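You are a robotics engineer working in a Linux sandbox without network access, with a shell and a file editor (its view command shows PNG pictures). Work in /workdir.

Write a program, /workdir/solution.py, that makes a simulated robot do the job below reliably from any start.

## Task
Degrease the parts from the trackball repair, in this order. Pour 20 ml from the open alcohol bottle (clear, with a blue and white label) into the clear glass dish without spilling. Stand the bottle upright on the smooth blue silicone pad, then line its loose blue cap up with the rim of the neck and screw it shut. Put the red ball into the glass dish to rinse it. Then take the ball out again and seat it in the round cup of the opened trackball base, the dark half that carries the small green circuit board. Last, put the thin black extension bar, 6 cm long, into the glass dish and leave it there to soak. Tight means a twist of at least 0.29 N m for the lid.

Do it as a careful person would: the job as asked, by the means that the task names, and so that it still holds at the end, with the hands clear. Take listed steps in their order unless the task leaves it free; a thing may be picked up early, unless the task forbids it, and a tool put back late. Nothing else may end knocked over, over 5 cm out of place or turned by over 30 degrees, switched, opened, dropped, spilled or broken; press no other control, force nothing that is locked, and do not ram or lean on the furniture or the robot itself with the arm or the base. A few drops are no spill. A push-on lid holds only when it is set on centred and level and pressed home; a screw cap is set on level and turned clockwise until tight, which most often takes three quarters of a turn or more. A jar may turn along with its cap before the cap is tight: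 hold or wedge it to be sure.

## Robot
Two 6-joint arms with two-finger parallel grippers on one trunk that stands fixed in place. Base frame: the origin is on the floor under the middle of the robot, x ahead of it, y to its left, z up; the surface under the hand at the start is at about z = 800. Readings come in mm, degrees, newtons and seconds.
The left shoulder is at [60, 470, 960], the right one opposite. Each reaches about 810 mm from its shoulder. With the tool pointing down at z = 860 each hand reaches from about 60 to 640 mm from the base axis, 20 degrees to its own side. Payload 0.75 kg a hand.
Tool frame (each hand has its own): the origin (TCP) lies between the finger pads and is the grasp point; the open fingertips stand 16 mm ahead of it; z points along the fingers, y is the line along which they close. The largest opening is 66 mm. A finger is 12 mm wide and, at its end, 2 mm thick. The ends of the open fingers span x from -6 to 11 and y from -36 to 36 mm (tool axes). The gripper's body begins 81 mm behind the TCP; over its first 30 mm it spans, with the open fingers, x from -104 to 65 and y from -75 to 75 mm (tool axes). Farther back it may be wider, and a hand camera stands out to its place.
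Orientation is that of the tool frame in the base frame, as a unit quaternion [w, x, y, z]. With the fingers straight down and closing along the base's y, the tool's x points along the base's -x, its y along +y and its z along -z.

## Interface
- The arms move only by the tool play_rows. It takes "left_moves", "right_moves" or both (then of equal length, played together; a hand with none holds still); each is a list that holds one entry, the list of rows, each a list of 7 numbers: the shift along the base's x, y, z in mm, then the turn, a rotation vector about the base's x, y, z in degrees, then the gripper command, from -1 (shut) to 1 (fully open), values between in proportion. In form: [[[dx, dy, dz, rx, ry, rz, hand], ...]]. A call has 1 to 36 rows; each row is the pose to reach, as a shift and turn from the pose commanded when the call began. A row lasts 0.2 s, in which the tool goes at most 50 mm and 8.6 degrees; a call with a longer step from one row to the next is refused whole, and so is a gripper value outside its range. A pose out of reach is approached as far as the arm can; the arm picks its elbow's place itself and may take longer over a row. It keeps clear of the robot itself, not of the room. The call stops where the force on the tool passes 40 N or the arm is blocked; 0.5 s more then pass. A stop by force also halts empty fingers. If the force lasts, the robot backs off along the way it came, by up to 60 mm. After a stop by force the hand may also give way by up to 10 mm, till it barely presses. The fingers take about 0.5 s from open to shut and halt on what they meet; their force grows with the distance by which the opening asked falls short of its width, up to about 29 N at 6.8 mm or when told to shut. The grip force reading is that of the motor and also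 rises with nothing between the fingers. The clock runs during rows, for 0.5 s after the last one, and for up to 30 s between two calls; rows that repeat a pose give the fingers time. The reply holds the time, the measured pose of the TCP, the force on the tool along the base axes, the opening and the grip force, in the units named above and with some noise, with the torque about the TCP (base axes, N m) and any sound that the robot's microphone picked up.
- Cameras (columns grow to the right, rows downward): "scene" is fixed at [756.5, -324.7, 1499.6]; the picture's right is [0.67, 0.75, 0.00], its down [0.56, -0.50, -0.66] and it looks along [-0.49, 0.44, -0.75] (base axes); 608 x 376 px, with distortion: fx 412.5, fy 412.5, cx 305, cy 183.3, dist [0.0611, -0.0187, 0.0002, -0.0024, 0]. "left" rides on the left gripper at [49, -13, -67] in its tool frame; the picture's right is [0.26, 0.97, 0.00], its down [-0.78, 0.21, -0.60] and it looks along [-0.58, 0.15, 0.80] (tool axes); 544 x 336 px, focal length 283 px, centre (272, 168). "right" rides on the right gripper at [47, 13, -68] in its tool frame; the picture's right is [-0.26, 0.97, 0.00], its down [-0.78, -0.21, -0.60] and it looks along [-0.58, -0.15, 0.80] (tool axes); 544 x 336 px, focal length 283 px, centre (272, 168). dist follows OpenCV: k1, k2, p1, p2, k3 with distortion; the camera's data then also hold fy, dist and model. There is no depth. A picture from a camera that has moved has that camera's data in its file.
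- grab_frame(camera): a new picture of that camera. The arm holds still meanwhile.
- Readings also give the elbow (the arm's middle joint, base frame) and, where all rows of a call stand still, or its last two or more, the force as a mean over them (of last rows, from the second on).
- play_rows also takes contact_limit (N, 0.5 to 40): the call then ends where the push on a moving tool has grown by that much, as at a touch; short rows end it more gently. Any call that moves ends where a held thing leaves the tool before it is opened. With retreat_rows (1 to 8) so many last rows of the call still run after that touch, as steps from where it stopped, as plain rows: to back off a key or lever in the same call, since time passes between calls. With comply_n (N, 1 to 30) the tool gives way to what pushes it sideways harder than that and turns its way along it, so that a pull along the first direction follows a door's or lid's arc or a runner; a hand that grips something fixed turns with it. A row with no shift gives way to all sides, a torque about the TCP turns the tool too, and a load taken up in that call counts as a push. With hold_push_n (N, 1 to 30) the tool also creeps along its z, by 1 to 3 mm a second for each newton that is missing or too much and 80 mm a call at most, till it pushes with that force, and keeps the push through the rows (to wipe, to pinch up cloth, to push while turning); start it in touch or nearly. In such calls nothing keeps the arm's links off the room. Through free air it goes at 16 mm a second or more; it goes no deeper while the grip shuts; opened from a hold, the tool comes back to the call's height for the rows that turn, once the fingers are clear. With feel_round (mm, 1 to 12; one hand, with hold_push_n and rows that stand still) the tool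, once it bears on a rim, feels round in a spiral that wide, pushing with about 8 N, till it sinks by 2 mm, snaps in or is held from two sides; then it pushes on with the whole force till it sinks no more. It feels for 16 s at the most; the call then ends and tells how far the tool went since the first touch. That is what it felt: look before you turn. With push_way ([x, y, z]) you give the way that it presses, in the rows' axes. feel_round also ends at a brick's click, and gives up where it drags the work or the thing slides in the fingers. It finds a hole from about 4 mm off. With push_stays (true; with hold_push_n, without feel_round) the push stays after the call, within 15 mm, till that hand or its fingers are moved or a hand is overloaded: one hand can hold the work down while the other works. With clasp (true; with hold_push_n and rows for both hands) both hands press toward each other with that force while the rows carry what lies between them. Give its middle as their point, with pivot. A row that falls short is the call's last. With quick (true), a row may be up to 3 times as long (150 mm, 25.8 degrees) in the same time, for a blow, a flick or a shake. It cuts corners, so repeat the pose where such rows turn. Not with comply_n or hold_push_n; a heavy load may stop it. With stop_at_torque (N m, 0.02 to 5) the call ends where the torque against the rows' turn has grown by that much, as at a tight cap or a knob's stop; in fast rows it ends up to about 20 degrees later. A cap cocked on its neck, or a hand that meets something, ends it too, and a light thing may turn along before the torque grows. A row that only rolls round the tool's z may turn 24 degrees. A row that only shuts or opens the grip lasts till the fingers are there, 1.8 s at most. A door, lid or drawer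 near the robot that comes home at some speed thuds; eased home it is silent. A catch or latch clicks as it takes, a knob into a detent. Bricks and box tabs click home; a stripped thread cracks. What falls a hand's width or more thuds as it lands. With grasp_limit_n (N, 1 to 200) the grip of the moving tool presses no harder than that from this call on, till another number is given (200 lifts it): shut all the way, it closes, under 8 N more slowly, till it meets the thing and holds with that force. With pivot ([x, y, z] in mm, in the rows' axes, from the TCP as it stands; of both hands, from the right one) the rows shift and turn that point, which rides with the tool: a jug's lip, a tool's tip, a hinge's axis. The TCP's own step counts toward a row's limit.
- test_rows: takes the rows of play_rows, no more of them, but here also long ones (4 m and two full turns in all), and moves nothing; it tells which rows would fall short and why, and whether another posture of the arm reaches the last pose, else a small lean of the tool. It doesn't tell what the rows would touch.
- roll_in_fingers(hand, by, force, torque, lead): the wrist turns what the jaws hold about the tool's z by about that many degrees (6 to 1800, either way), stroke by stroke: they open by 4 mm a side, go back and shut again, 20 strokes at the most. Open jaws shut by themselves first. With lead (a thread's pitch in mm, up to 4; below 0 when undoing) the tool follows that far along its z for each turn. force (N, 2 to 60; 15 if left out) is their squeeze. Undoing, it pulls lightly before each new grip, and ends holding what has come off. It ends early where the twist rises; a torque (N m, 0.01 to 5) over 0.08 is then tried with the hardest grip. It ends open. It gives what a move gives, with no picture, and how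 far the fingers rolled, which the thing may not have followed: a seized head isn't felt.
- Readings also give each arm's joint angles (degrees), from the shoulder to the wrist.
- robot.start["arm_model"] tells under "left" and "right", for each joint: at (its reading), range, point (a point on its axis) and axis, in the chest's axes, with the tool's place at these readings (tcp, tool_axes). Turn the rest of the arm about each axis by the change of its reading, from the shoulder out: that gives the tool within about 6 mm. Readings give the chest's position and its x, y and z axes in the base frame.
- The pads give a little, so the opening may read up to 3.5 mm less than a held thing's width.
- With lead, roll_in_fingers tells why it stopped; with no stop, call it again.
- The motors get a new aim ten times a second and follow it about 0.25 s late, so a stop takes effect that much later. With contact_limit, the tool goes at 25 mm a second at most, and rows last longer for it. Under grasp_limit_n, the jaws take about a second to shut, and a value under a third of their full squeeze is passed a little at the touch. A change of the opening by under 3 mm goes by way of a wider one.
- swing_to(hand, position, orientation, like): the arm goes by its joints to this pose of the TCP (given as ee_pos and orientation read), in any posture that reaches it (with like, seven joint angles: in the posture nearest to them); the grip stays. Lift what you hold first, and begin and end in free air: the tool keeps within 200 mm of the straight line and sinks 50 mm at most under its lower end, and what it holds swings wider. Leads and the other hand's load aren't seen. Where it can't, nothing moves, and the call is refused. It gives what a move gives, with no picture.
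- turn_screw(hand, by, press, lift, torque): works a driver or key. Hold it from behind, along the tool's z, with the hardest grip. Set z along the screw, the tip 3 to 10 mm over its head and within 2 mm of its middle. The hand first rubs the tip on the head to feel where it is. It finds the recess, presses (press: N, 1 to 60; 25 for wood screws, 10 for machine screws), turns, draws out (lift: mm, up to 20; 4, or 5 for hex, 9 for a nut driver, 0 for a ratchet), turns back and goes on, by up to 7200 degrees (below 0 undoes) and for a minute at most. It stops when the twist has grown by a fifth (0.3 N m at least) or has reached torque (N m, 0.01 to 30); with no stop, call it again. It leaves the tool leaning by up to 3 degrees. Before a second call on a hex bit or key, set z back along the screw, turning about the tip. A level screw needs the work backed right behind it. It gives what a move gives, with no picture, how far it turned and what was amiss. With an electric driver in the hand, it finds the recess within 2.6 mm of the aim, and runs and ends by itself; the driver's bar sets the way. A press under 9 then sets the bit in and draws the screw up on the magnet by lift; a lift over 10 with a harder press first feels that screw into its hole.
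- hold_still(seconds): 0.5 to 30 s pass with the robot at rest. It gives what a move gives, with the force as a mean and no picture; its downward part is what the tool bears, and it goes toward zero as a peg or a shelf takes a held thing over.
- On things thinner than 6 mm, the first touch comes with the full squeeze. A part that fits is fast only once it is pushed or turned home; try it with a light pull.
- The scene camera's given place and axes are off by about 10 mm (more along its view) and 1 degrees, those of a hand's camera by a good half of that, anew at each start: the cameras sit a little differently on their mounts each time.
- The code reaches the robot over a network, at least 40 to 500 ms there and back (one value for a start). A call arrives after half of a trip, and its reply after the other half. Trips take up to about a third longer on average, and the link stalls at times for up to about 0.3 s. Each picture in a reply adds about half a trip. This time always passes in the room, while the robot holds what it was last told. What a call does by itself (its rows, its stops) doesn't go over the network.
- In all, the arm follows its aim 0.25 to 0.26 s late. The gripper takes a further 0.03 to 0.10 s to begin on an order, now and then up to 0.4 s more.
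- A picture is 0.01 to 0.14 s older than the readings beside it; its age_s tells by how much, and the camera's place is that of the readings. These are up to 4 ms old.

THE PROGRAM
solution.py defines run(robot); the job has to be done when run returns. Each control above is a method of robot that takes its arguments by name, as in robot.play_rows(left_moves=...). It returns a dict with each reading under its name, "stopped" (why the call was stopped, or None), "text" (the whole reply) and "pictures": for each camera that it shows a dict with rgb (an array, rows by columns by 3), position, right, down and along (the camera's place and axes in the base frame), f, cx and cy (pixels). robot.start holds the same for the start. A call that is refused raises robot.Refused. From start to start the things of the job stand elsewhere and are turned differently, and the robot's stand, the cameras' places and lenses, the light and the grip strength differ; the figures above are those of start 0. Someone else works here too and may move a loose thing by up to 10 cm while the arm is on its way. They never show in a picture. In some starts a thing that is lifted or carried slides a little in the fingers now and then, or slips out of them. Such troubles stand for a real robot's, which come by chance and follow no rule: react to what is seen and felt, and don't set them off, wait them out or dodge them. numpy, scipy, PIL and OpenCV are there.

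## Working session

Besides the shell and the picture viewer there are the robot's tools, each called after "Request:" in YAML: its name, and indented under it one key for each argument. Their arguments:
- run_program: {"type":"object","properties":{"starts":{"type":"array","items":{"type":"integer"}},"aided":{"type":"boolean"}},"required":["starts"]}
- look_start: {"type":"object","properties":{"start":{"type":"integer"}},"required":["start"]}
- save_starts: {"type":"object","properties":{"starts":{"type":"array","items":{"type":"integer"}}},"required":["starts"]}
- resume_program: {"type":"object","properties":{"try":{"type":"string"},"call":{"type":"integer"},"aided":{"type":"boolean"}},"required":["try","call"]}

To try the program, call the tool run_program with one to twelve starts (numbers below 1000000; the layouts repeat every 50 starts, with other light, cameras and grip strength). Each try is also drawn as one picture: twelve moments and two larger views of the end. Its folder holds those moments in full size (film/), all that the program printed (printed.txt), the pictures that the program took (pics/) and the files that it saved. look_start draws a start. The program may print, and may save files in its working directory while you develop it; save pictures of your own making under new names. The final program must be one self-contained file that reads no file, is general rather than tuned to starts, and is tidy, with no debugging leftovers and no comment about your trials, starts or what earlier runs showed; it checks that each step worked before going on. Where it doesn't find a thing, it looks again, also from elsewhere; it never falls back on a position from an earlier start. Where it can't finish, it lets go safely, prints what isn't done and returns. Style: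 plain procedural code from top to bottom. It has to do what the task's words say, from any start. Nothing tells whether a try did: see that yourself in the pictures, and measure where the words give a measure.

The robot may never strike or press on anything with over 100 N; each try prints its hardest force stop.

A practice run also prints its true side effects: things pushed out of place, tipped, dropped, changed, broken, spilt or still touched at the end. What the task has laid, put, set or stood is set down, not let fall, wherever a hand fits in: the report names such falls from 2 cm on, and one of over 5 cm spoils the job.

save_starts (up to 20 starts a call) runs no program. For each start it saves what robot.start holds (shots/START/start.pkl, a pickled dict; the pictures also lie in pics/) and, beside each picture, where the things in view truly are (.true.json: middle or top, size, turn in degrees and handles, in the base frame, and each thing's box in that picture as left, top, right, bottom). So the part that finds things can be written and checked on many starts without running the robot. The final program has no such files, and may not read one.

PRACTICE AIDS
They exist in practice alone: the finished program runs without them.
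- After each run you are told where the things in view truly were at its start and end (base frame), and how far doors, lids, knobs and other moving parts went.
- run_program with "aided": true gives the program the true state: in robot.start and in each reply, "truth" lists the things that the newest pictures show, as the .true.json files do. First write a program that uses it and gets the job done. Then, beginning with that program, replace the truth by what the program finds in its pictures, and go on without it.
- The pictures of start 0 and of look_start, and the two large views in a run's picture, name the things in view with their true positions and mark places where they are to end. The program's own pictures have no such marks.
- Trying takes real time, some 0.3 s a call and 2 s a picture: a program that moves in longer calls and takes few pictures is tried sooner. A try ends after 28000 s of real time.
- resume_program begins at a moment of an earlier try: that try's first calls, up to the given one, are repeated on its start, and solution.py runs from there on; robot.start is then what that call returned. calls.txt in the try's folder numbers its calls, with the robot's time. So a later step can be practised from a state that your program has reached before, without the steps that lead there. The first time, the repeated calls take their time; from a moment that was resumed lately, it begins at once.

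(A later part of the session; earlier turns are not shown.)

```bash
cd /workdir; cat src/p1_motion.py src/p2_camera.py
```

```text
"""Degrease the trackball parts: pour, cap the bottle, rinse and seat the ball, soak the bar.

Lengths are in mm and angles in degrees. A pose is a pair (position, axes), the axes being the
columns of a rotation matrix in the base frame. A plan is a tuple (side, poses, ...). Each step of
the job looks for its things afresh, checks its own result and raises Trouble if it did not work.
"""
from functools import partial

import cv2
import numpy as np
from scipy.ndimage import gaussian_filter1d
from scipy.optimize import least_squares
from scipy.spatial import ConvexHull
from scipy.spatial.transform import Rotation

# ---------------------------------------------------------------- the arms

SIDES = ("left", "right")
CAMERAS = ("left", "right", "scene")
OTHER = {"left": "right", "right": "left"}
SHOULDER = {"left": np.array([60.0, 470, 960]), "right": np.array([60.0, -470, 960])}
JOINT_SIGN = {"left": np.array([-1.0, 1, 1, -1, 1, -1]), "right": np.ones(6)}
JOINT_RANGE = np.array([[-170, -95, 25, -160, 18, -168], [170, 67, 168, 160, 120, 168]])
STRETCHED = 39.0  # with the elbow straighter than this, the joints' friction alone can pass for a collision
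UPPER_ARM, FOREARM, HAND = np.array([59.55, 0, 300]), 300.0, 199.7
# How far a joint's aim must lead to move it down (first row) or up (second row) its range.
FRICTION_LAG = np.array([[-0.17, -2.7, -0.8, -0.3, -0.4, -0.3], [0.17, -0.27, 0.15, 0.4, 0.3, 0.3]])
LAG_RANGE = np.array([0.3, 1.0, 0.8, 0.7, 0.6, 0.4])
OPENING = 66.0
TRAVEL_HEIGHT = 975.0
UP = np.array([0.0, 0, 1])

state = {}


class Trouble(Exception):
    """A step did not work."""


def turn(vector):
    return Rotation.from_rotvec(np.asarray(vector, float), degrees=True).as_matrix()


def turn_between(a, b):
    return Rotation.from_matrix(b @ a.T).as_rotvec(degrees=True)


def about_y(angle):
    c, s = np.cos(np.radians(angle)), np.sin(np.radians(angle))
    return np.array([[c, 0, s], [0, 1, 0], [-s, 0, c]])


def about_z(angle):
    c, s = np.cos(np.radians(angle)), np.sin(np.radians(angle))
    return np.array([[c, -s, 0], [s, c, 0], [0, 0, 1]])


def length(v):
    return np.linalg.norm(v, axis=-1)


def unit(v):
    return v / np.linalg.norm(v, axis=-1, keepdims=True)


def apart(a, b):
    return length((a - b)[:2])


def at_height(point, z):
    return np.array([point[0], point[1], z], float)


def heading_of(direction):
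    return np.degrees(np.arctan2(direction[1], direction[0]))


def bearing(side, point):
    return heading_of(point - SHOULDER[side])


def facing(yaw, lean=0.0, roll=0.0):
    """Tool axes: fingers leaning from straight down toward the heading yaw, camera beneath."""
    return about_z(yaw) @ about_y(180 - lean) @ about_z(roll)


def linkage(side, q):
    """The tool's pose at joint angles q, and its shift and turn for one degree of each joint."""
    waist = about_z(q[0])
    forearm = waist @ about_y(q[1] + q[2]) @ about_z(q[3])
    axes = forearm @ about_y(q[4]) @ about_z(q[5])
    elbow = SHOULDER[side] + waist @ about_y(q[1]) @ UPPER_ARM
    wrist = elbow + FOREARM * forearm[:, 2]
    place = wrist + HAND * axes[:, 2]
    hinges = np.array([UP, waist[:, 1], waist[:, 1], forearm[:, 2], forearm[:, 1], axes[:, 2]])
    levers = place - np.array([SHOULDER[side], SHOULDER[side], elbow, wrist, wrist, wrist])
    return place, axes, np.hstack([np.radians(np.cross(hinges, levers)), hinges]).T


def joints_for(side, place, axes):
    """Joint angles for a pose, always with the wrist bent the same way; None if out of reach."""
    wrist = place - HAND * axes[:, 2] - SHOULDER[side]
    span, upper = length(wrist), length(UPPER_ARM)
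    if not 130 < span < upper + FOREARM - 7:
        return None
    slope = np.arctan2(length(wrist[:2]), wrist[2])
    shoulder = slope - np.arccos((upper**2 + span**2 - FOREARM**2) / (2 * upper * span))
    shoulder -= np.arctan2(UPPER_ARM[0], UPPER_ARM[2])
    forearm = slope + np.arccos((FOREARM**2 + span**2 - upper**2) / (2 * FOREARM * span))
    waist = np.arctan2(wrist[1], wrist[0])
    w = (about_z(np.degrees(waist)) @ about_y(np.degrees(forearm))).T @ axes
    return np.degrees([waist, shoulder, forearm - shoulder, np.arctan2(w[1, 2], w[0, 2]),
                       np.arccos(np.clip(w[2, 2], -1, 1)), np.arctan2(w[2, 1], -w[2, 0])])


def joints_near(side, place, axes, q):
    """Joint angles for a pose that lies close to the posture q."""
    weight = np.array([1, 1, 1, 3.5, 3.5, 3.5])
    for _ in range(5):
        p, r, slopes = linkage(side, q)
        slopes = slopes * weight[:, None]
        miss = np.r_[place - p, turn_between(r, axes)] * weight
        q = q + np.linalg.solve(slopes.T @ slopes + 0.01 * np.eye(6), slopes.T @ miss)
    return q


def joint_room(side, place, axes):
    """Degrees to spare at the tightest joint; below zero, the pose is out of reach."""
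    q = joints_for(side, place - state["fit"][side][6:9], axes)
    if q is None:
        return -90.0
    room = np.minimum(q - JOINT_RANGE[0], JOINT_RANGE[1] - q) * [1, 2, 1, 2, 2, 3]
    return min(room.min(), max(2 * (q[2] - STRETCHED), room[2] / 4))


def read_pose(side):
    w, x, y, z = state["reading"][side + "_orientation"]
    return np.array(state["reading"][side + "_ee_pos"], float), Rotation.from_quat([x, y, z, w]).as_matrix()


def read_joints(side):
    q = np.delete(np.array(state["reading"][side + "_joint angles"], float), 2) * JOINT_SIGN[side]
    return joints_near(side, *read_pose(side), q)


def corrected_pose(side, q):
    """Where the tool really is when the joints read q, by the arm's calibration."""
    fit = state["fit"][side]
    place, axes, _ = linkage(side, q + fit[:6])
    return place + fit[6:9], axes


def tool_pose(side):
    return corrected_pose(side, read_joints(side))


def gap(side):
    return state["reading"][side + "_finger_gap"]


def order(name, **arguments):
    reply = getattr(state["robot"], name)(**arguments)
    if "time_s" in reply:
        state["reading"] = reply
    return reply


def fell_short(reply):
    return any("out of reach" in key for key in reply)


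def stopped_by_friction(side):
    reason = state["reading"]["stopped"] or ""
    return "force" in reason and "other arm" not in reason and read_joints(side)[2] < STRETCHED + 16


def play(side, aims):
    """Send the motors through a list of aims (poses as they are read). False if cut short."""
    size, width = 6 if side in state["held"] else 36, gap(side)
    for first in range(0, len(aims), size):
        if gap(side) < width - 3:
            raise Trouble("something slipped in the %s fingers" % side)
        place, axes = state["aim"][side]
        grip = 2 * state["opening"][side] / OPENING - 1
        rows = [[*map(float, p - place), *map(float, turn_between(axes, r)), float(grip)]
                for p, r in aims[first:first + size]]
        reply = order("play_rows", **{side + "_moves": [rows]})
        if reply["stopped"] or fell_short(reply):
            state["aim"].update({hand: read_pose(hand) for hand in (SIDES if reply["stopped"] else [side])})
            return False
        state["aim"][side] = aims[first:first + size][-1]
    return True


def strain(side, q):
    """How the friction lags scale with the posture: the shoulder bears more, the farther out the hand is."""
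    place, axes, _ = linkage(side, q)
    return np.array([1, 0.15 + apart(place - 0.5 * HAND * axes[:, 2], SHOULDER[side]) / 590, 1, 1, 1, 1])


def learn_friction(side, start, way, run_up):
    """Update the friction lags from joints that were moved one way, freely, until they stopped."""
    q = read_joints(side)
    lag = (joints_near(side, *state["aim"][side], q) - q) / strain(side, q)
    for joint in np.flatnonzero(run_up > 0.3):
        row = int(way[joint] > 0)
        change = lag[joint] - state["lag"][side][row, joint]
        if way[joint] * change > 0 or way[joint] * (q - start)[joint] > 0.2 or run_up[joint] > 3:
            state["lag"][side][row, joint] += 0.6 * change
    state["lag"][side] = np.clip(state["lag"][side], FRICTION_LAG - LAG_RANGE, FRICTION_LAG + LAG_RANGE)


def follow(side, path, speed=35.0, spin=7.0, free=True, resumes=5):
    """Move through postures (joint angles as read), leading each joint by its friction lag."""
    q = start = read_joints(side)
    last = state["aim"][side]
    lag = np.clip(joints_near(side, *last, q) - q, *state["lag"][side] * strain(side, q))
    way, run_up, aims = np.zeros(6), np.zeros(6), []
    for posture in path:
        step = posture - q
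        run_up = np.where(np.sign(step) == way, run_up, 0) + abs(step)
        way, q = np.sign(step), posture
        low, high = state["lag"][side] * strain(side, q)
        lag += (np.where(step > 0, high, low) - lag) * np.minimum(abs(step) / 0.15, 1)
        aim = linkage(side, q + lag)[:2]
        shift, twist = aim[0] - last[0], turn_between(last[1], aim[1])
        parts = int(max(length(shift) / min(48, speed + 20), length(twist) / min(8.4, spin + 3))) + 1
        aims += [(last[0] + shift * k / parts, turn(twist * k / parts) @ last[1]) for k in range(1, parts + 1)]
        last = aim
    if play(side, aims + [last]):
        if free:
            learn_friction(side, start, way, run_up)
    elif resumes and stopped_by_friction(side):
        nearest = length(np.array(path) - read_joints(side)).argmin()
        follow(side, path[nearest:], speed, spin, free, resumes - 1)
    else:
        raise Trouble("the %s arm was stopped" % side)


def postures_along(side, q, poses, speed=35.0, spin=7.0):
    """Postures (as read) that lead the real tool from posture q along straight lines through poses."""
    fit = state["fit"][side]
    q = q + fit[:6]
    place, axes, _ = linkage(side, q)
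    path = []
    for goal, goal_axes in poses:
        shift, twist = goal - fit[6:9] - place, turn_between(axes, goal_axes)
        parts = int(max(length(shift) / speed, length(twist) / spin)) + 1
        for k in range(1, parts + 1):
            q = joints_near(side, place + shift * k / parts, turn(twist * k / parts) @ axes, q)
            path.append(q - fit[:6])
        place, axes = place + shift, goal_axes
    return path


def move(side, poses, speed=20.0, spin=5.0, free=True):
    """Move the real tool along straight lines through poses; speed and spin are per row."""
    follow(side, postures_along(side, read_joints(side), poses, speed, spin), speed, spin, free)


def settle(side, place, axes, within=2.5, tries=2):
    """Nudge the tool until it really is at a pose close by."""
    for _ in range(tries):
        p, r = tool_pose(side)
        if length(place - p) < within and length(turn_between(r, axes)) < 0.5 * within:
            break
        move(side, [(place, axes)], speed=15)


def aloft(side, place, axes, height):
    """The place at a height over a pose, drawn in toward the shoulder as far as need be."""
    place = at_height(place, max(place[2], height))
    inward = unit(at_height(SHOULDER[side] - place, 0))
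    for pull in range(0, 300, 5):
        q = joints_for(side, place + pull * inward - state["fit"][side][6:9], axes)
        if q is not None and q[2] > STRETCHED + 10:
            return place + pull * inward
    raise Trouble("a place is out of the %s arm's reach" % side)


def route(side, place, axes, height=TRAVEL_HEIGHT, speed=35.0):
    """Postures that go up to a height, across by the joints, and down to a pose."""
    fit = state["fit"][side]
    here, here_axes = tool_pose(side)
    above, over = aloft(side, here, here_axes, height), aloft(side, place, axes, height)
    path = postures_along(side, read_joints(side), [(above, here_axes)], speed)
    path += path[-1:] * 3  # the arm trails its aim, and would cut the corner
    start, end = path[-1] + fit[:6], joints_for(side, over - fit[6:9], axes)
    parts = int(max(length(over - above), 5 * abs(end - start).max()) / speed) + 1
    for share in np.linspace(0, 1, parts + 1)[1:]:
        q = start + share * (end - start)
        p, r, _ = linkage(side, q)
        level = above[2] + share * (over[2] - above[2]) - fit[8]
        path.append(joints_near(side, at_height(p, np.clip(p[2], level - 5, level + 15)), r, q) - fit[:6])
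    return path + postures_along(side, path[-1], [(place, axes)], min(speed, 25))


def travel(side, place, axes, height=TRAVEL_HEIGHT, speed=35.0):
    follow(side, route(side, place, axes, height, speed), speed)


def restate_aim(side):
    """Name the arm's aim outright, since rows only tell how it changes."""
    place, axes = state["aim"][side]
    order("swing_to", hand=side, position=place.tolist(), like=list(state["reading"][side + "_joint angles"]),
          orientation=np.roll(Rotation.from_matrix(axes).as_quat(), 1).tolist())


def park(side):
    place = np.array([250, 0.8 * SHOULDER[side][1], 1060])
    if length(tool_pose(side)[0] - place) > 25:
        travel(side, place, facing(-0.05 * SHOULDER[side][1]))
        restate_aim(side)


def set_opening(side, opening):
    state["opening"][side] = float(np.clip(opening, 0, OPENING))
    if not any(play(side, [state["aim"][side]] * 2) for _ in range(3)):
        raise Trouble("the %s fingers were stopped" % side)


def begin(robot):
    state.clear()
    state.update(robot=robot, reading=robot.start, opening={side: OPENING for side in SIDES},
                 fit={camera: np.zeros(15) for camera in CAMERAS}, gains={camera: np.ones(3) for camera in CAMERAS},
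                 lag={side: FRICTION_LAG.copy() for side in SIDES}, mount={}, things={}, held={})
    state["aim"] = {side: read_pose(side) for side in SIDES}



# ---------------------------------------------------------------- the cameras

TABLE = 800.0
MAT = TABLE + 3
BENCH = (np.array([190.0, -420]), np.array([760.0, 420]))
BENCH_COLOUR = np.array([1.01, 1, 0.935])
# A calibration holds 6 joint offsets, a shift of the arm's foot, and the camera's shift and turn.
FIT_SPREAD = np.array([0.8, 0.4, 0.5, 2.5, 2, 2] + [2.5] * 3 + [6.0] * 3 + [0.4] * 3)
SCENE_SPREAD = np.array([1.0] * 9 + [12.0] * 3 + [1.0] * 3)


def box(xs, ys, zs):
    return np.array([[x, y, z] for x in xs for y in ys for z in zs], float)


def camera_pose(view, fit):
    place, axes = view["given"]
    if view["camera"] == "scene":
        return place + fit[9:12], turn(fit[12:]) @ axes
    mount, mount_axes = state["mount"][view["camera"]]
    place, axes, _ = linkage(view["camera"], view["joints"][view["camera"]] + fit[:6])
    return place + fit[6:9] + axes @ (mount + fit[9:12]), axes @ turn(fit[12:]) @ mount_axes


def project(view, points):
    """The pixels at which points appear; those behind the camera land far outside the picture."""
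    local = (points - view["place"]) @ view["axes"]
    depth = np.maximum(local[..., 2], 1e-3)
    x, y = local[..., 0] / depth, local[..., 1] / depth
    if view["distortion"] is not None:
        k1, k2, p1, p2, k3 = view["distortion"]
        r2 = np.minimum(x * x + y * y, 1.5)
        gain = 1 + r2 * (k1 + r2 * (k2 + r2 * k3))
        x, y = x * gain + 2 * p1 * x * y + p2 * (r2 + 2 * x * x), y * gain + 2 * p2 * x * y + p1 * (r2 + 2 * y * y)
    return np.clip(np.stack([x, y], -1) * view["focal"] + view["centre"], -2e4, 2e4)


def sample(image, pixels):
    flat = pixels.reshape(len(pixels), -1, 2).astype(np.float32)
    return cv2.remap(image, flat, None, cv2.INTER_LINEAR).reshape(pixels.shape[:-1] + image.shape[2:])


def hand_parts(opening):
    """Convex point clouds in tool axes that cover the two fingers, the body with the camera, and its rear block."""
    tip, root = box((-7, 7), (0, 4), [17]), box((-33, 33), (0, 38), [-62])
    finger = np.linspace(tip, root, 12).reshape(-1, 3) + [0, opening / 2, 0]
    return [finger, finger * [1, -1, 1], box((-35, 65), (-60, 60), (-62, -210)), box((-112, 0), (-25, 25), (-85, -140))]


def robot_parts(view, sides):
    """Point clouds whose hulls cover the fingers, hands and arms that a view may show."""
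    parts = []
    for side in sides:
        fit = state["fit"][side]
        q = view["joints"][side] + fit[:6]
        place, axes, _ = linkage(side, q)
        shapes = hand_parts(view["gaps"][side])
        if side == view["camera"]:
            shapes = shapes[:2]
        else:
            elbow = SHOULDER[side] + about_z(q[0]) @ about_y(q[1]) @ UPPER_ARM
            for end in (SHOULDER[side], place - HAND * axes[:, 2]):
                parts.append((np.linspace(elbow, end, 6)[:, None] + box(*[(-32, 32)] * 3)).reshape(-1, 3))
        parts += [place + fit[6:9] + shape @ axes.T for shape in shapes]
    return parts


def mask_view(view, parts, margin=5):
    """Note which pixels of a view some convex parts leave free."""
    free = np.ones(view["rgb"].shape[:2], np.float32)
    for part in parts:
        ahead = part[(part - view["place"]) @ view["axes"][:, 2] > 5]
        if len(ahead) > 2:
            cv2.fillConvexPoly(free, cv2.convexHull(project(view, ahead).astype(np.int32)), 0)
    view["free"] = cv2.erode(free, np.ones((margin, margin)), borderValue=0)
    return view


def place_view(view, margin=5):
    """Give a view its calibrated pose, and mask the robot in it."""
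    view["place"], view["axes"] = camera_pose(view, state["fit"][view["camera"]])
    return mask_view(view, robot_parts(view, SIDES), margin)


def make_view(camera, picture):
    place = np.array(picture["position"], float)
    axes = Rotation.from_matrix(np.array([picture["right"], picture["down"], picture["along"]], float).T).as_matrix()
    joints = {side: read_joints(side) for side in SIDES}
    if camera in SIDES:
        tool, tool_axes = read_pose(camera)
        mount, mount_axes = state["mount"].setdefault(camera, (tool_axes.T @ (place - tool), tool_axes.T @ axes))
        tool_axes = axes @ mount_axes.T
        joints[camera] = joints_near(camera, place - tool_axes @ mount, tool_axes, joints[camera])
    return place_view({
        "camera": camera, "rgb": np.float32(picture["rgb"] * state["gains"][camera]), "given": (place, axes),
        "joints": joints, "gaps": {side: gap(side) for side in SIDES}, "distortion": picture.get("dist"),
        "focal": np.array([picture["f"], picture.get("fy", picture["f"])]),
        "centre": np.array([picture["cx"], picture["cy"]]) - 0.5})


def look(camera):
    return make_view(camera, order("grab_frame", camera=camera)["pictures"][camera])


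def balance_colours(views):
    """Take out each camera's colour cast, given views that mostly show the bare bench."""
    for camera, gains in state["gains"].items():
        own = [view["rgb"] for view in views if view["camera"] == camera]
        colours = np.vstack(own)[::4, ::4].reshape(-1, 3) + 1
        gain = BENCH_COLOUR / np.median(colours / colours[:, [1]], 0)
        for values in (gains, *own):
            values *= gain


def plane(area, z, step):
    """A grid of points over a level area (low corner, high corner); rows run along x."""
    x, y = np.meshgrid(np.arange(area[0][0], area[1][0], step), np.arange(area[0][1], area[1][1], step), indexing="ij")
    return np.stack([x, y, np.full(x.shape, z)], -1)


def blur(image, sigma):
    return cv2.GaussianBlur(image.astype(np.float32), (0, 0), sigma)


def bench_grain(view, points, step):
    """The grain of the bench as seen from above, and masks of the bare table and of the green mat."""
    pixels = project(view, points)
    rgb = sample(blur(view["rgb"], 0.5 * step), pixels)
    soft = blur(rgb, 1.5)
    shown = (sample(view["free"], pixels) > 0.99) & (unit(view["place"] - points)[..., 2] > 0.4)
    grey = np.ptp(soft, axis=2) < 0.25 * (soft.max(2) + 15)
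    green = (soft.argmax(2) == 1) & ~grey
    masks = [cv2.erode(np.float32(shown & kind), np.ones((5, 5))) for kind in (grey, green)]
    flat, shade = sum(masks), np.log(rgb.mean(2) + 10)

    def smooth(image, sigma):
        return blur(image * flat, sigma) / (blur(flat, sigma) + 1e-4)

    grain = smooth(shade, 1.1) - smooth(shade, 7)
    return np.tanh(flat * grain / np.sqrt(smooth(grain**2, 8) + 5e-4) / 2), masks


def peak(scores):
    """The highest score, and its row and column to a fraction of a cell; None if it is no clear peak."""
    i, j = np.unravel_index(scores.argmax(), scores.shape)
    c = scores[i - 1:i + 2, j - 1:j + 2]
    if c.shape != (3, 3):
        return None
    mixed = (c[2, 2] + c[0, 0] - c[2, 0] - c[0, 2]) / 4
    curve = np.array([[c[2, 1] + c[0, 1] - 2 * c[1, 1], mixed], [mixed, c[1, 2] + c[1, 0] - 2 * c[1, 1]]])
    if np.linalg.eigvalsh(curve)[1] > -0.012:
        return None
    return c[1, 1], np.array([i, j]) - np.linalg.solve(curve, [(c[2, 1] - c[0, 1]) / 2, (c[1, 2] - c[1, 0]) / 2])


def match_grain(views, step, reach, half=13):
    """Spots of the bench that two views share: rows of (view, view, height, ray in one, ray in the other).

    The mat's grid repeats every 10 mm, so it counts only in a search narrower than that.
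    """
    points = plane((BENCH[0] - reach * step, BENCH[1]), TABLE + 1, step)
    wide = half + reach
    lattice = np.zeros(points.shape[:2], bool)
    lattice[wide:-wide:half + 3, wide:-wide:half + 3] = True
    grains, heights = [], []
    for view in views:
        grain, masks = bench_grain(view, points, step)
        table, mat = (lattice & (cv2.blur(mask, (2 * half + 1, 2 * half + 1)) > 0.93) for mask in masks)
        grains.append(grain)
        heights.append(np.float32(table * TABLE + mat * MAT * (reach * step <= 5)))
    matches = []
    for a in range(len(views)):
        for b in range(a):
            shared = np.argwhere((heights[a] > 0) & (heights[a] == heights[b]))
            for i, j in shared[::len(shared) // 60 + 1]:
                best = peak(cv2.matchTemplate(grains[b][i - wide:i + wide + 1, j - wide:j + wide + 1],
                                              grains[a][i - half:i + half + 1, j - half:j + half + 1],
                                              cv2.TM_CCOEFF_NORMED))
                if best and best[0] > 0.65:
                    twin = points[i, j] + np.r_[(best[1] - reach) * step, 0]
                    matches.append(np.r_[a, b, heights[a][i, j], (points[i, j] - views[a]["place"]) @ views[a]["axes"],
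                                         (twin - views[b]["place"]) @ views[b]["axes"]])
    return np.array(matches).reshape(-1, 9)


def calibrate(views):
    """Fit the arms' and cameras' errors so that all views agree on the table's grain.

    Returns, for each hand, how many of its views are borne out by others.
    """
    cameras = SIDES + ("scene",)
    spread = np.array([FIT_SPREAD, FIT_SPREAD, SCENE_SPREAD])

    def misses(scaled):
        fits = dict(zip(cameras, scaled.reshape(3, -1) * spread))
        places, axes = map(np.array, zip(*(camera_pose(view, fits[view["camera"]]) for view in views)))
        spots = []
        for k in (0, 1):
            rays = np.einsum("nij,nj->ni", axes[pairs[:, k]], matches[:, 3 + 3 * k:6 + 3 * k])
            origins = places[pairs[:, k]]
            spots.append(origins[:, :2] + rays[:, :2] * (matches[:, 2:3] - origins[:, 2:]) / rays[:, 2:])
        return spots[0] - spots[1]

    scaled = (np.array([state["fit"][camera] for camera in cameras]) / spread).ravel()
    coarse_to_fine = [(2.0, 36, 41, (30, 10, 4, 2)), (1.5, 10, 15, (4, 2, 1)), (1.0, 5, 9, (1, 0.7))]
    for step, reach, margin, tolerances in coarse_to_fine:
        for view in views:
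            place_view(view, margin if view["camera"] in SIDES else 9)
        matches = match_grain(views, step, reach)
        pairs = matches[:, :2].astype(int)
        for tolerance in tolerances:
            weight = 0.5 / np.hypot(tolerance, length(misses(scaled)))[:, None]
            scaled = least_squares(lambda x: np.r_[(misses(x) * weight).ravel(), x], scaled, max_nfev=5).x
        state["fit"] = dict(zip(cameras, scaled.reshape(3, -1) * spread))
    agreed = np.bincount(pairs[length(misses(scaled)) < 1.5].ravel(), minlength=len(views))
    for view in views:
        place_view(view)
    return {side: sum(n > 20 for n, view in zip(agreed, views) if view["camera"] == side) for side in SIDES}
```

```bash
cd /workdir; cat src/p3_things.py src/p4_hands.py
```

```text
# ---------------------------------------------------------------- the things

# A colour is the least of some mixes of log red, green and blue, and counts between two bounds.
BLUE, RED = ([[0, -1, 1], [-1, 1, 0]], 0.04, 1), ([[1, -1.5, 0.5]], 0.12, 0.5)
NOT_GREEN, LIGHT, DARK = ([[1, -1, 0]], -0.36, -0.12), ([[0.3] * 3], 0, 9), ([[-0.3] * 3], -9, 0)
BLACK = ([[8, -8, 0], [0, -0.5, 0]], -2.8, -1.6)
BOTTLE_HEIGHT, BOTTLE_RADIUS, NECK_RADIUS = 108.0, 22.2, 11.1
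BAND = (56.3, 65.7)
DISH_HEIGHT, DISH_RADIUS = 21.3, 41.5
CAP_HEIGHT, CAP_RADIUS = 16.0, 14.0
BALL_RADIUS, BAR_RADIUS = 17.0, 3.7
CUP_FLOOR = 4.0


def circle(radius, z, angles=np.arange(0, 360, 10.0)):
    angles = np.radians(angles)
    return np.stack([radius * np.cos(angles), radius * np.sin(angles), np.full(len(angles), z)], -1)


def spaced(corners, count, spans=None):
    """Evenly spaced points along a chain of corners."""
    run = np.r_[0, np.cumsum(length(np.diff(corners, axis=0)) if spans is None else spans)]
    stops = (np.arange(count) + 0.5) / count * run[-1]
    return np.stack([np.interp(stops, run, part) for part in np.transpose(corners)], -1)


def outline(points, eye, count=48):
    """The outline of a convex solid as seen from eye, running anticlockwise."""
    ahead = unit(points.mean(0) - eye)
    right = unit(np.cross(ahead, [0.01, 0.02, 1]))
    seen = (points - eye) @ np.array([right, np.cross(right, ahead), ahead]).T
    hull = cv2.convexHull((1000 * seen[:, :2] / seen[:, 2:]).astype(np.float32), returnPoints=False)[:, 0]
    loop = points[np.r_[hull, hull[0]]]
    return spaced(loop, count, length(np.cross(np.diff(loop, axis=0), ahead)))


def flanks(curve, inset, outset):
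    """Points inside and outside a level curve that runs anticlockwise."""
    inward = np.cross(UP, unit(np.gradient(curve, axis=0)))
    return curve + inset * inward, curve - outset * inward


# Each thing's origin is under its middle; that of the trackball base is under its cup.
BALL = np.vstack([circle(BALL_RADIUS * np.sin(a), BALL_RADIUS * (1 - np.cos(a))) for a in np.linspace(0, np.pi, 19)])
CAP = np.vstack([circle(CAP_RADIUS, 0), circle(CAP_RADIUS, CAP_HEIGHT)])
COLLAR = np.vstack([circle(14, 91), circle(14, 92.6)])
HEEL = np.vstack([circle(18.5, 0), circle(20.8, 1.5), circle(21.7, 4), circle(21.7, 14)])
PAD = box((-60, 60), (-75, 75), (0, 3))
ROD = np.vstack([circle(2.8, -30), circle(BAR_RADIUS, -24), circle(BAR_RADIUS, 24), circle(2.8, 30)])
BAR = ROD @ about_y(90) + BAR_RADIUS * UP
BASE_EDGE = [(38, 44), (30, 49), (21, 51.5), (18, 50), (10.5, 36), (-8.5, 21.5), (-18.5, 11), (-23.5, 0.5),
             (-24, -6.5), (-22, -13), (-17.5, -20.5), (-5, -30.5), (-1.5, -35.5), (0, -44), (-2, -55), (-2, -68),
             (0, -74), (5, -79), (10, -82), (23, -83), (33, -80), (46, -70), (60, -54)]
BASE = spaced(np.array([(x, y, 5) for x, y in BASE_EDGE]), 60)
SOLIDS = {"bottle": np.vstack([circle(BOTTLE_RADIUS if z < 80 else CAP_RADIUS, z) for z in range(0, 116, 19)]),
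          "dish": circle(DISH_RADIUS, DISH_HEIGHT), "pad": PAD, "cap": CAP, "ball": BALL, "base": BASE + 5 * UP,
          "bar": BAR}
MIDDLE = {"bottle": 58.0, "dish": 10.0, "pad": 3.0, "cap": CAP_HEIGHT / 2, "ball": BALL_RADIUS, "base": 5.0,
          "bar": BAR_RADIUS, "neck": 100.0}
FOOT = {"bottle": TABLE + 1.5, "dish": TABLE, "pad": TABLE, "cap": TABLE, "ball": TABLE + 5, "base": MAT, "bar": MAT}
YAWS = {"pad": range(0, 180, 6), "base": range(0, 360, 6), "bar": range(0, 180, 5)}
# Pairs of points with more of a colour at the first than at the second.
PATTERNS = {
    "bottle": [(BLUE, circle(22, 61), circle(22, 46)), (BLUE, circle(22, 61), circle(22, 73)),
               (BLUE, circle(13, 92), circle(19, 92))],
    "dish": [(LIGHT, circle(DISH_RADIUS, DISH_HEIGHT), circle(r, DISH_HEIGHT)) for r in (36.5, 46.5)],
    "pad": [(BLUE, *flanks(outline(PAD, 1000 * UP), 6, 6))],
    "cap": [(BLUE, circle(9, 14), circle(24, 10))],
    "ball": [(RED, circle(11, 20), circle(28, 20))],
    "base": [(NOT_GREEN, *flanks(BASE, 4, 4)), (LIGHT, circle(42, 11, np.arange(-10, 70, 5)), circle(14, 14)[:32:2])]}


def tube_sides(eye, radius, heights):
    flank = np.degrees(np.arccos(min(radius / length(eye[:2]), 0.9)))
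    feet = circle(radius, 0, heading_of(eye) + np.array([-flank, flank]))
    return [(foot + heights[:, None] * UP, None) for foot in feet]


def edges_of(name, eye):
    """The curves that a thing shows to an eye, each with the colour on its left (None: any edge)."""
    if name == "bottle":
        arc = heading_of(eye) + np.linspace(-62, 62, 14)
        heel = outline(HEEL, eye, 70)
        heel = np.roll(heel, -heel[:, 2].argmax(), 0)
        return [(outline(COLLAR, eye, 30), BLUE), (circle(NECK_RADIUS, BOTTLE_HEIGHT)[::2], None),
                (heel[heel[:, 2] < 13.5], None),
                (circle(BOTTLE_RADIUS, BAND[0], arc), BLUE), (circle(BOTTLE_RADIUS, BAND[1], arc[::-1]), BLUE),
                *tube_sides(eye, BOTTLE_RADIUS, np.linspace(17, 65, 22)),
                *tube_sides(eye, NECK_RADIUS, np.linspace(96, 107, 8))]
    if name == "neck":
        return [(outline(COLLAR, eye, 60), BLUE), (circle(NECK_RADIUS - 0.4, BOTTLE_HEIGHT), None)]
    if name == "dish":
        rim = circle(DISH_RADIUS, DISH_HEIGHT)
        outward = 1.6 * unit(np.cross(np.cross(UP, rim), eye - rim))
        return [(rim + outward, LIGHT), (rim - outward, DARK)]
    if name == "base":
        inner, outer = flanks(BASE, 0.5, 0.5)
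        return [(BASE[((outer - inner) * unit(eye - BASE)).sum(1) > -0.35], NOT_GREEN)]
    return [(outline(SOLIDS[name], eye, 64), {"pad": BLUE, "cap": BLUE, "ball": RED, "bar": BLACK}[name])]


def tint(rgb, colour):
    mixes, low, high = colour
    return np.float32(np.clip((np.log(rgb + 10) @ np.transpose(mixes)).min(-1), low, high))


def contrasts(view, pairs, yaws, area, foot, step):
    """For each turn and each place in an area, how well pairs of points match and what share of them shows."""
    colour, *ends = pairs
    rim = 110 // step
    grain = 0.4 * step * view["focal"][0] / (view["place"][2] - TABLE + 60)
    image = tint(blur(view["rgb"], grain), colour)
    layers, totals = [], []
    for points in ends:
        pixels = project(view, plane((area[0] - rim * step, area[1] + rim * step), foot + points[:, 2].mean(), step))
        layers.append(np.where(sample(view["free"], pixels) > 0.99, sample(image, pixels), np.nan))
    for yaw in yaws:
        inner, outer = (np.array([layer[i:i - 2 * rim, j:j - 2 * rim]
                                  for i, j, _ in np.int32(points @ about_z(-yaw) / step + rim + 0.5)])
                        for layer, points in zip(layers, ends))
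        steps = np.tanh((inner - outer) / 0.1)
        totals.append([np.nansum(steps, 0), np.isfinite(steps).sum(0)])
    return np.float32(totals).swapaxes(0, 1) / len(ends[0])


def bar_likeness(view, yaws, area):
    """Like contrasts, mm by mm: how well the picture's narrow dark streaks, glints left out, correlate with a bar."""
    def mean(image, kernel):
        return cv2.filter2D(image * free, -1, kernel)[50:-50, 50:-50]

    pixels = project(view, plane((area[0] - 50, area[1] + 50), MAT + 3, 1.0))
    free = np.float32(sample(view["free"], pixels) > 0.99)
    dark = np.log(sample(view["rgb"], pixels)[..., 1] + 10)
    for operation, width in ((cv2.MORPH_OPEN, 7), (cv2.MORPH_BLACKHAT, 15)):
        dark = cv2.morphologyEx(dark, operation, cv2.getStructuringElement(cv2.MORPH_ELLIPSE, (width, width)))
    totals = []
    for yaw in yaws:
        x, y, _ = np.moveaxis(abs(plane(([-45, -45], [46, 46]), 0, 1) @ about_z(yaw)), -1, 0)
        weight = np.float32((x < 44) * (y < 11) * (1 + 3 * (x > 33) * (y < 4)))
        weight /= weight.sum()
        shape = blur((x < 29) & (y < 3.9), 1)
        shape /= np.sqrt((weight * shape**2).sum() - (weight * shape).sum()**2)
        shown = mean(free, weight) + 1e-3
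        level = mean(dark, weight) / shown
        spread = np.sqrt(np.maximum(mean(dark**2, weight) / shown - level**2, 0.01))
        likeness = (mean(dark, weight * shape) - level * mean(free, weight * shape)) / spread
        totals.append([(shown > 0.8) * likeness, shown])
    return np.float32(totals).swapaxes(0, 1)


def ground(view, place):
    """The point of the bench under a place, be it on the green mat or on the bare table."""
    green = tint(sample(view["rgb"], project(view, place + circle(12, 0))), NOT_GREEN) < -0.2
    return at_height(place, MAT if green.mean() > 0.3 else TABLE)


def search(views, name, area, count=3):
    """The poses in an area at which the views best match a thing's looks, with their scores."""
    yaws = YAWS.get(name, [0])
    if name == "bar":
        step = 1
        matched, shown = sum(bar_likeness(view, yaws, area) for view in views)
    else:
        step = 4 if name in YAWS and area is BENCH else 2
        matched, shown = sum(contrasts(view, pairs, yaws, area, FOOT[name], step)
                             for view in views for pairs in PATTERNS[name]) / len(PATTERNS[name])
    scores = matched / np.maximum(shown, np.sqrt(len(views)))
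    best, wide = [], max(12, 24 // step)
    for _ in range(count):
        k, i, j = np.unravel_index(scores.argmax(), scores.shape)
        best.append((scores[k, i, j], (at_height(area[0] + [i * step, j * step], FOOT[name]), about_z(yaws[k]))))
        scores[:, max(i - wide, 0):i + wide + 1, max(j - wide, 0):j + wide + 1] = -1
    return best


def find_edge(view, points, colour, reach):
    """Search across a curve for a step with more of a colour on its left (None: any step).

    Returns the pixel normals, where the step lies along them, how clear it is (0 to 1), and what shows.
    """
    pixels = project(view, points)
    normals = unit(np.gradient(pixels, axis=0) + 1e-9)[:, ::-1] * [-1, 1]
    reach = np.clip(reach * view["focal"][0] / length(points.mean(0) - view["place"]), 1.5, 40)
    steps = np.arange(-reach - 3, reach + 3.1, 0.5)
    lines = pixels[:, None] + steps[:, None] * normals[:, None]
    rgb = sample(view["rgb"], lines)
    change = 3.5 * length(gaussian_filter1d(rgb, 1.8, axis=1, order=1))
    if colour is not None:
        change *= np.clip(-70 * gaussian_filter1d(tint(rgb, colour), 3, axis=1, order=1), 0, 1)
    free = sample(view["free"], lines) > 0.99
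    merit = np.where(free & (abs(steps) <= reach), change * (1 - 0.5 * (steps / reach)**2), -1)
    best = merit[:, 1:-1].argmax(1) + 1
    rows = np.arange(len(points))
    before, top, after = (change[rows, best + k] for k in (-1, 0, 1))
    offsets = steps[best] + np.clip(0.25 * (after - before) / np.maximum(2 * top - before - after, 1e-6), -0.3, 0.3)
    clear = np.clip((top / (rgb.mean((1, 2)) + 30) - 0.04) / 0.08, 0, 1) * (top >= np.maximum(before, after))
    return normals, (pixels * normals).sum(1) + offsets, clear * free[rows, best], free[:, len(steps) // 2]


def fit_pose(view, name, pose, spread, frame=np.eye(3), reaches=(6, 3, 1.5, 1.5)):
    """Move a thing's pose, within a spread of shift and turn in a frame, until its edges lie on those seen.

    Returns the pose, the share of the visible coloured edges that were found, and the share that was visible.
    The glossy ball looks smaller against a bright ground, so the size of its outline is left free.
    """
    def moved(x):
        axes = turn(frame @ (x[3:6] * spread[3:])) @ pose[1]
        return pose[0] + frame @ (x[:3] * spread[:3]) + MIDDLE[name] * (pose[1] - axes)[:, 2], axes

    def placing(x):
        place, axes = moved(x)
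        growth = 0.1 * x[6] * (name == "ball")
        return lambda points: place + (points + growth * (points - MIDDLE[name] * UP)) @ axes.T

    def misses(x):
        placed = placing(x)
        return np.concatenate([(project(view, placed(points)) * normals).sum(1) - target
                               for points, _, normals, target, _, _ in found])

    x = np.zeros(7)
    for reach in reaches:
        place, axes = moved(x)
        found = [(points, colour, *find_edge(view, placing(x)(points), colour, reach))
                 for points, colour in edges_of(name, (view["place"] - place) @ axes) if len(points) > 2]
        clear, shown = (np.concatenate([curve[k] for curve in found]) for k in (4, 5))
        for tolerance in (reach, reach / 2):
            weight = clear / np.hypot(tolerance, misses(x))
            x = least_squares(lambda y: np.r_[misses(y) * weight, y], x, max_nfev=4).x
    telling = shown & np.concatenate([np.full(len(curve[0]), curve[1] is not None) for curve in found])
    return moved(x), clear[telling & (abs(misses(x)) < 2.5)].sum() / max(telling.sum(), 1), shown.mean()


def best_fit(view, name, pose, shifts, *settings):
    """Like fit_pose, but a poor fit gives way to a clearly better one that starts from one of some shifts."""
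    first = best = fit_pose(view, name, pose, *settings)
    for shift in shifts:
        if best[1] > 0.4:
            break
        other = fit_pose(view, name, (pose[0] + shift, pose[1]), *settings)
        if other[1] > max(best[1], first[1] + 0.12, 0.24):
            best = other
    return best


# ---------------------------------------------------------------- looking and grasping

# Poses (place, yaw, lean, roll) of the right hand, mirrored for the left, that turn every joint over the table.
SURVEY = [((260, -250, 1080), 30, -10, 0), ((280, -130, 985), 15, 25, 0), ((390, -60, 985), -60, 0, 0),
          ((430, -60, 985), 50, 10, 0), ((450, -20, 985), 50, 35, -130), ((430, -170, 1000), 160, 0, 0),
          ((300, -130, 1040), 90, -10, 0), ((340, -220, 980), 95, 35, 0), ((470, -150, 980), 40, 45, 140)]
LEAST_SCORE = {"bottle": 0.15, "dish": 0.6, "pad": 0.6, "cap": 0.7, "ball": 0.6, "base": 0.76, "bar": 0.78}
LEAST_SUPPORT = {"bottle": 0.14, "dish": 0.35, "pad": 0.25, "cap": 0.22, "ball": 0.3, "base": 0.3, "bar": 0.23}
GRIP_WIDTH = {"bottle": 2 * BOTTLE_RADIUS, "cap": 2 * CAP_RADIUS, "ball": 2 * BALL_RADIUS, "bar": 2 * BAR_RADIUS}
GRIP_OPENING = {"bottle": OPENING, "cap": 46, "ball": 43, "bar": 24}
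COMFORT = 24.0
CARRY_HEIGHT = TABLE + 62


def place_of(name):
    return state["things"][name][0]


def grip_point(name, pose=None):
    place, axes = pose or state["things"][name]
    return place + MIDDLE[name] * axes[:, 2]


def obstacles(but):
    """Points on the known things that stand up from the bench."""
    return np.vstack([place + SOLIDS[name] @ axes.T for name, (place, axes) in state["things"].items()
                      if name not in ("pad", "bar", *but)])


def best_plan(plans, opening=OPENING, but=(), enough=COMFORT):
    """Of plans (side, poses, ...) the first with enough room in the joints and round the hand, else the best."""
    parts = hand_parts(opening)
    faces = [ConvexHull(part).equations for part in parts]
    points = obstacles(but)

    def room(side, place, axes):
        local = (points - place) @ axes
        clear = min((local @ face[:, :3].T + face[:, 3]).max(1).min() for face in faces)
        above = place[2] + (np.vstack(parts[2:]) @ axes[2]).min() - MAT
        return min(joint_room(side, place, axes), 2 * clear, 4 * above)

    best, most = None, 0
    for plan in plans:
        least = enough
        for pose in plan[1]:
            least = min(least, room(plan[0], *pose))
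            if least <= most:
                break
        if least > most:
            best, most = plan, least
        if most == enough:
            break
    return best, most


def choose(plans, opening=OPENING, but=(), enough=COMFORT):
    plan, _ = best_plan(plans, opening, but, enough)
    if plan is None:
        raise Trouble("no hand can get there")
    return plan


def aiming(side, target, axes, distance):
    """The tool pose with these axes that puts a target in the middle of the hand's picture."""
    mount, mount_axes = state["mount"][side]
    return target - axes @ (mount + distance * mount_axes[:, 2]), axes


def vantages(name, place, sides):
    """Plans that look down on a place from travelling height: at a slant for the bottle, else steeply."""
    target = at_height(place, TABLE + MIDDLE[name])
    for side in sides:
        steep = [(0, lean, k * 145 * np.sign(SHOULDER[side][1])) for lean in (30, 45, 60, 72) for k in (-1, 1)]
        slanted = [(swing, lean, 0) for lean in (5, 20) for swing in (0, 50, -50)]
        for swing, lean, roll in slanted if name == "bottle" else steep + slanted:
            axes = facing(bearing(side, target) + swing, lean, roll)
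            near, far = (aiming(side, target, axes, distance)[0][2] for distance in (0, 1))
            yield side, [aiming(side, target, axes, (TRAVEL_HEIGHT - near) / (far - near))]


def spot(name, view, near):
    """Look for a thing round a place in one view, and note its pose if it is there."""
    found = []
    for score, pose in search([view], name, (near[:2] - 140, near[:2] + 140), 6):
        if score > LEAST_SCORE[name]:
            if name == "bar":
                pose = ground(view, pose[0]), pose[1]
            pose, support, shown = fit_pose(view, name, pose, [8, 8, 1, 0, 0, 8])
            if support > max(LEAST_SUPPORT[name], 0.26) and shown > 0.75:
                found.append((score + support - apart(pose[0], near) / 1000, pose))
    if found:
        state["things"][name] = max(found, key=lambda entry: entry[0])[1]
    return bool(found)


def guesses(name):
    """Where to look for a thing: where it was last seen, where the scene camera suggests, then all over."""
    if name in state["things"]:
        yield place_of(name)
    for side in SIDES:
        park(side)
    yield from (pose[0] for _, pose in search([look("scene")], name, BENCH))
    yield from (np.array([x, y, TABLE]) for x in (330.0, 560) for y in (-280, -90, 90, 280))


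def locate(name, side="right"):
    """Find a thing with a hand's camera, by choice that of the given side."""
    for guess in guesses(name):
        plans = list(vantages(name, guess, (side, OTHER[side])))
        for _ in range(2):
            plan, _ = best_plan(plans)
            if plan:
                hand, (pose,) = plan
                park(OTHER[hand])
                travel(hand, *pose)
                set_opening(hand, OPENING)
                if spot(name, look(hand), guess):
                    return place_of(name)
                plans = [other for other in plans if length(other[1][0][0] - pose[0]) > 90]
    raise Trouble("the %s is nowhere to be seen" % name)


def survey():
    """Calibrate the arms and cameras on the table's grain, and note roughly where the things are."""
    views = [make_view(camera, picture) for camera, picture in state["robot"].start["pictures"].items()]
    for side in SIDES:
        restate_aim(side)
    for side, mirror in (("left", -1), ("right", 1)):
        park(OTHER[side])
        for place, yaw, lean, roll in SURVEY:
            travel(side, np.array(place, float) * [1, mirror, 1], facing(mirror * yaw, lean, mirror * roll))
            views.append(look(side))
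    park("right")
    views.append(look("scene"))
    balance_colours(views)
    if min(calibrate(views).values()) < 7:
        raise Trouble("the cameras' pictures do not agree")
    overviews = [view for view in views if view["place"][2] > TABLE + 280]
    for name in PATTERNS:
        state["things"][name] = search(overviews, name, BENCH)[0][1]


def confirm(view, name):
    """Refine a thing's pose from close by, and return how far that moved its grip point."""
    before = grip_point(name)
    loads = [held_pose(side)[0] + SOLIDS[held["name"]] @ held_pose(side)[1].T for side, held in state["held"].items()]
    mask_view(view, robot_parts(view, SIDES) + loads)
    spread = [3, 3, {"ball": 3, "bottle": 1}.get(name, 0.5), 0, 0, 3]
    pose, support, shown = best_fit(view, name, state["things"][name], circle(4, 0)[::9], spread)
    if support < LEAST_SUPPORT[name] or shown < 0.15:
        raise Trouble("the %s is no longer where it was" % name)
    state["things"][name] = pose
    return grip_point(name) - before


def grips(side, name):
    return 0.75 * GRIP_WIDTH[name] - 1.5 < gap(side) < GRIP_WIDTH[name] + 2.5


def approach(place, axes):
    """The pose from which the fingers advance on a grasp."""
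    return place - 50 * axes[:, 2] + 14 * UP, axes


def grasp(side, name, place, axes):
    """Close the fingers on a thing, having made sure on the way in that it is still there."""
    if OTHER[side] not in state["held"]:
        park(OTHER[side])
    set_opening(side, GRIP_OPENING[name])
    travel(side, *approach(place, axes))
    place = place + confirm(look(side), name)
    back, up = (24, 4) if name == "bottle" else (12, 14)
    move(side, [(place - back * axes[:, 2] + up * UP, axes)], 10)
    place = place + confirm(look(side), name)
    move(side, [(place, axes)], 6, free=name != "bar")
    if name == "bar":
        set_opening(side, GRIP_WIDTH[name] + 5)
        move(side, [(place, axes)], free=False)
    else:
        settle(side, place, axes, 3)
    set_opening(side, 0)
    if not grips(side, name):
        raise Trouble("the fingers missed the %s" % name)
    thing, thing_axes = state["things"][name]
    place, axes = tool_pose(side)
    centred = thing - axes[:, 1] * ((grip_point(name) - place) @ axes[:, 1])
    state["held"][side] = {"name": name, "from": (grip_point(name), axes), "going back": False}
    note_hold(side, (centred, thing_axes))


def held_pose(side):
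    place, axes = tool_pose(side)
    offset, relative = state["held"][side]["pose"]
    return place + axes @ offset, axes @ relative


def note_hold(side, pose):
    place, axes = tool_pose(side)
    state["held"][side]["pose"] = (pose[0] - place) @ axes, axes.T @ pose[1]


def check_hold(side):
    """Make sure that a thing is still in the fingers, and see how it sits there now. Returns how far it has slid."""
    name = state["held"][side]["name"]
    if not grips(side, name):
        raise Trouble("the %s slipped out of the fingers" % name)
    view, (place, thing_axes), axes = look(side), held_pose(side), tool_pose(side)[1]
    mask_view(view, robot_parts(view, [side]))
    lengthwise = np.outer([-18, -27, 18], thing_axes[:, 0 if name == "bar" else 2])
    slides = np.vstack([circle(10, 0)[::6] @ axes.T[[0, 2, 1]], lengthwise])
    pose, support, _ = best_fit(view, name, (place, thing_axes), slides, [5, 1.5, 5, 0.7, 8, 0.7], axes, (7, 4, 2, 1.5))
    if support >= LEAST_SUPPORT[name]:
        note_hold(side, pose)
    elif not state["held"][side]["going back"]:
        raise Trouble("the %s does not sit in the fingers as it should" % name)
    return length(grip_point(name, pose) - grip_point(name, (place, thing_axes)))


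def holding_at(side, point, axes):
    """The tool pose with these axes that brings the held thing's grip point to a point."""
    held = state["held"][side]
    return point - axes @ grip_point(held["name"], held["pose"]), axes


def carry(side, point, axes):
    """Take the held thing to a point, low over the bench if nothing is in the way."""
    pose = holding_at(side, point, axes)
    low = [corrected_pose(side, q) for q in route(side, *pose, CARRY_HEIGHT, 20)]
    across = [(p, r) for p, r in low if p[2] > CARRY_HEIGHT - 10]
    _, room = best_plan([(side, across)], gap(side), [state["held"][side]["name"]])
    travel(side, *pose, CARRY_HEIGHT if room > 5 else TRAVEL_HEIGHT, 20)


def set_down(side, point, axes):
    """Lower the held thing from just above a point until it rests there."""
    check_hold(side)
    move(side, [holding_at(side, point + 10 * UP, axes)], 8)
    settle(side, *holding_at(side, point + 7 * UP, axes))
    move(side, [holding_at(side, point - UP, axes)], 4, free=False)


def release(side):
    """Stop pressing on a thing that has been set down, and open the fingers."""
    move(side, [tool_pose(side)], free=False)
    name, pose = state["held"][side]["name"], held_pose(side)
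    state["things"][name] = grip_point(name, pose) - MIDDLE[name] * UP, about_z(heading_of(pose[1][:, 0]))
    del state["held"][side]
    set_opening(side, GRIP_OPENING[name] if name != "bar" else 2 * GRIP_WIDTH[name])


def lift(side, height):
    place, axes = tool_pose(side)
    for _ in range(4):
        move(side, [(place + height * UP, axes)], 8)
        if tool_pose(side)[0][2] > place[2] + 0.8 * height:
            return
    raise Trouble("the %s hand does not rise" % side)


def draw_back(side):
    pose = approach(*tool_pose(side))
    lift(side, 16)
    move(side, [pose], 12)
```

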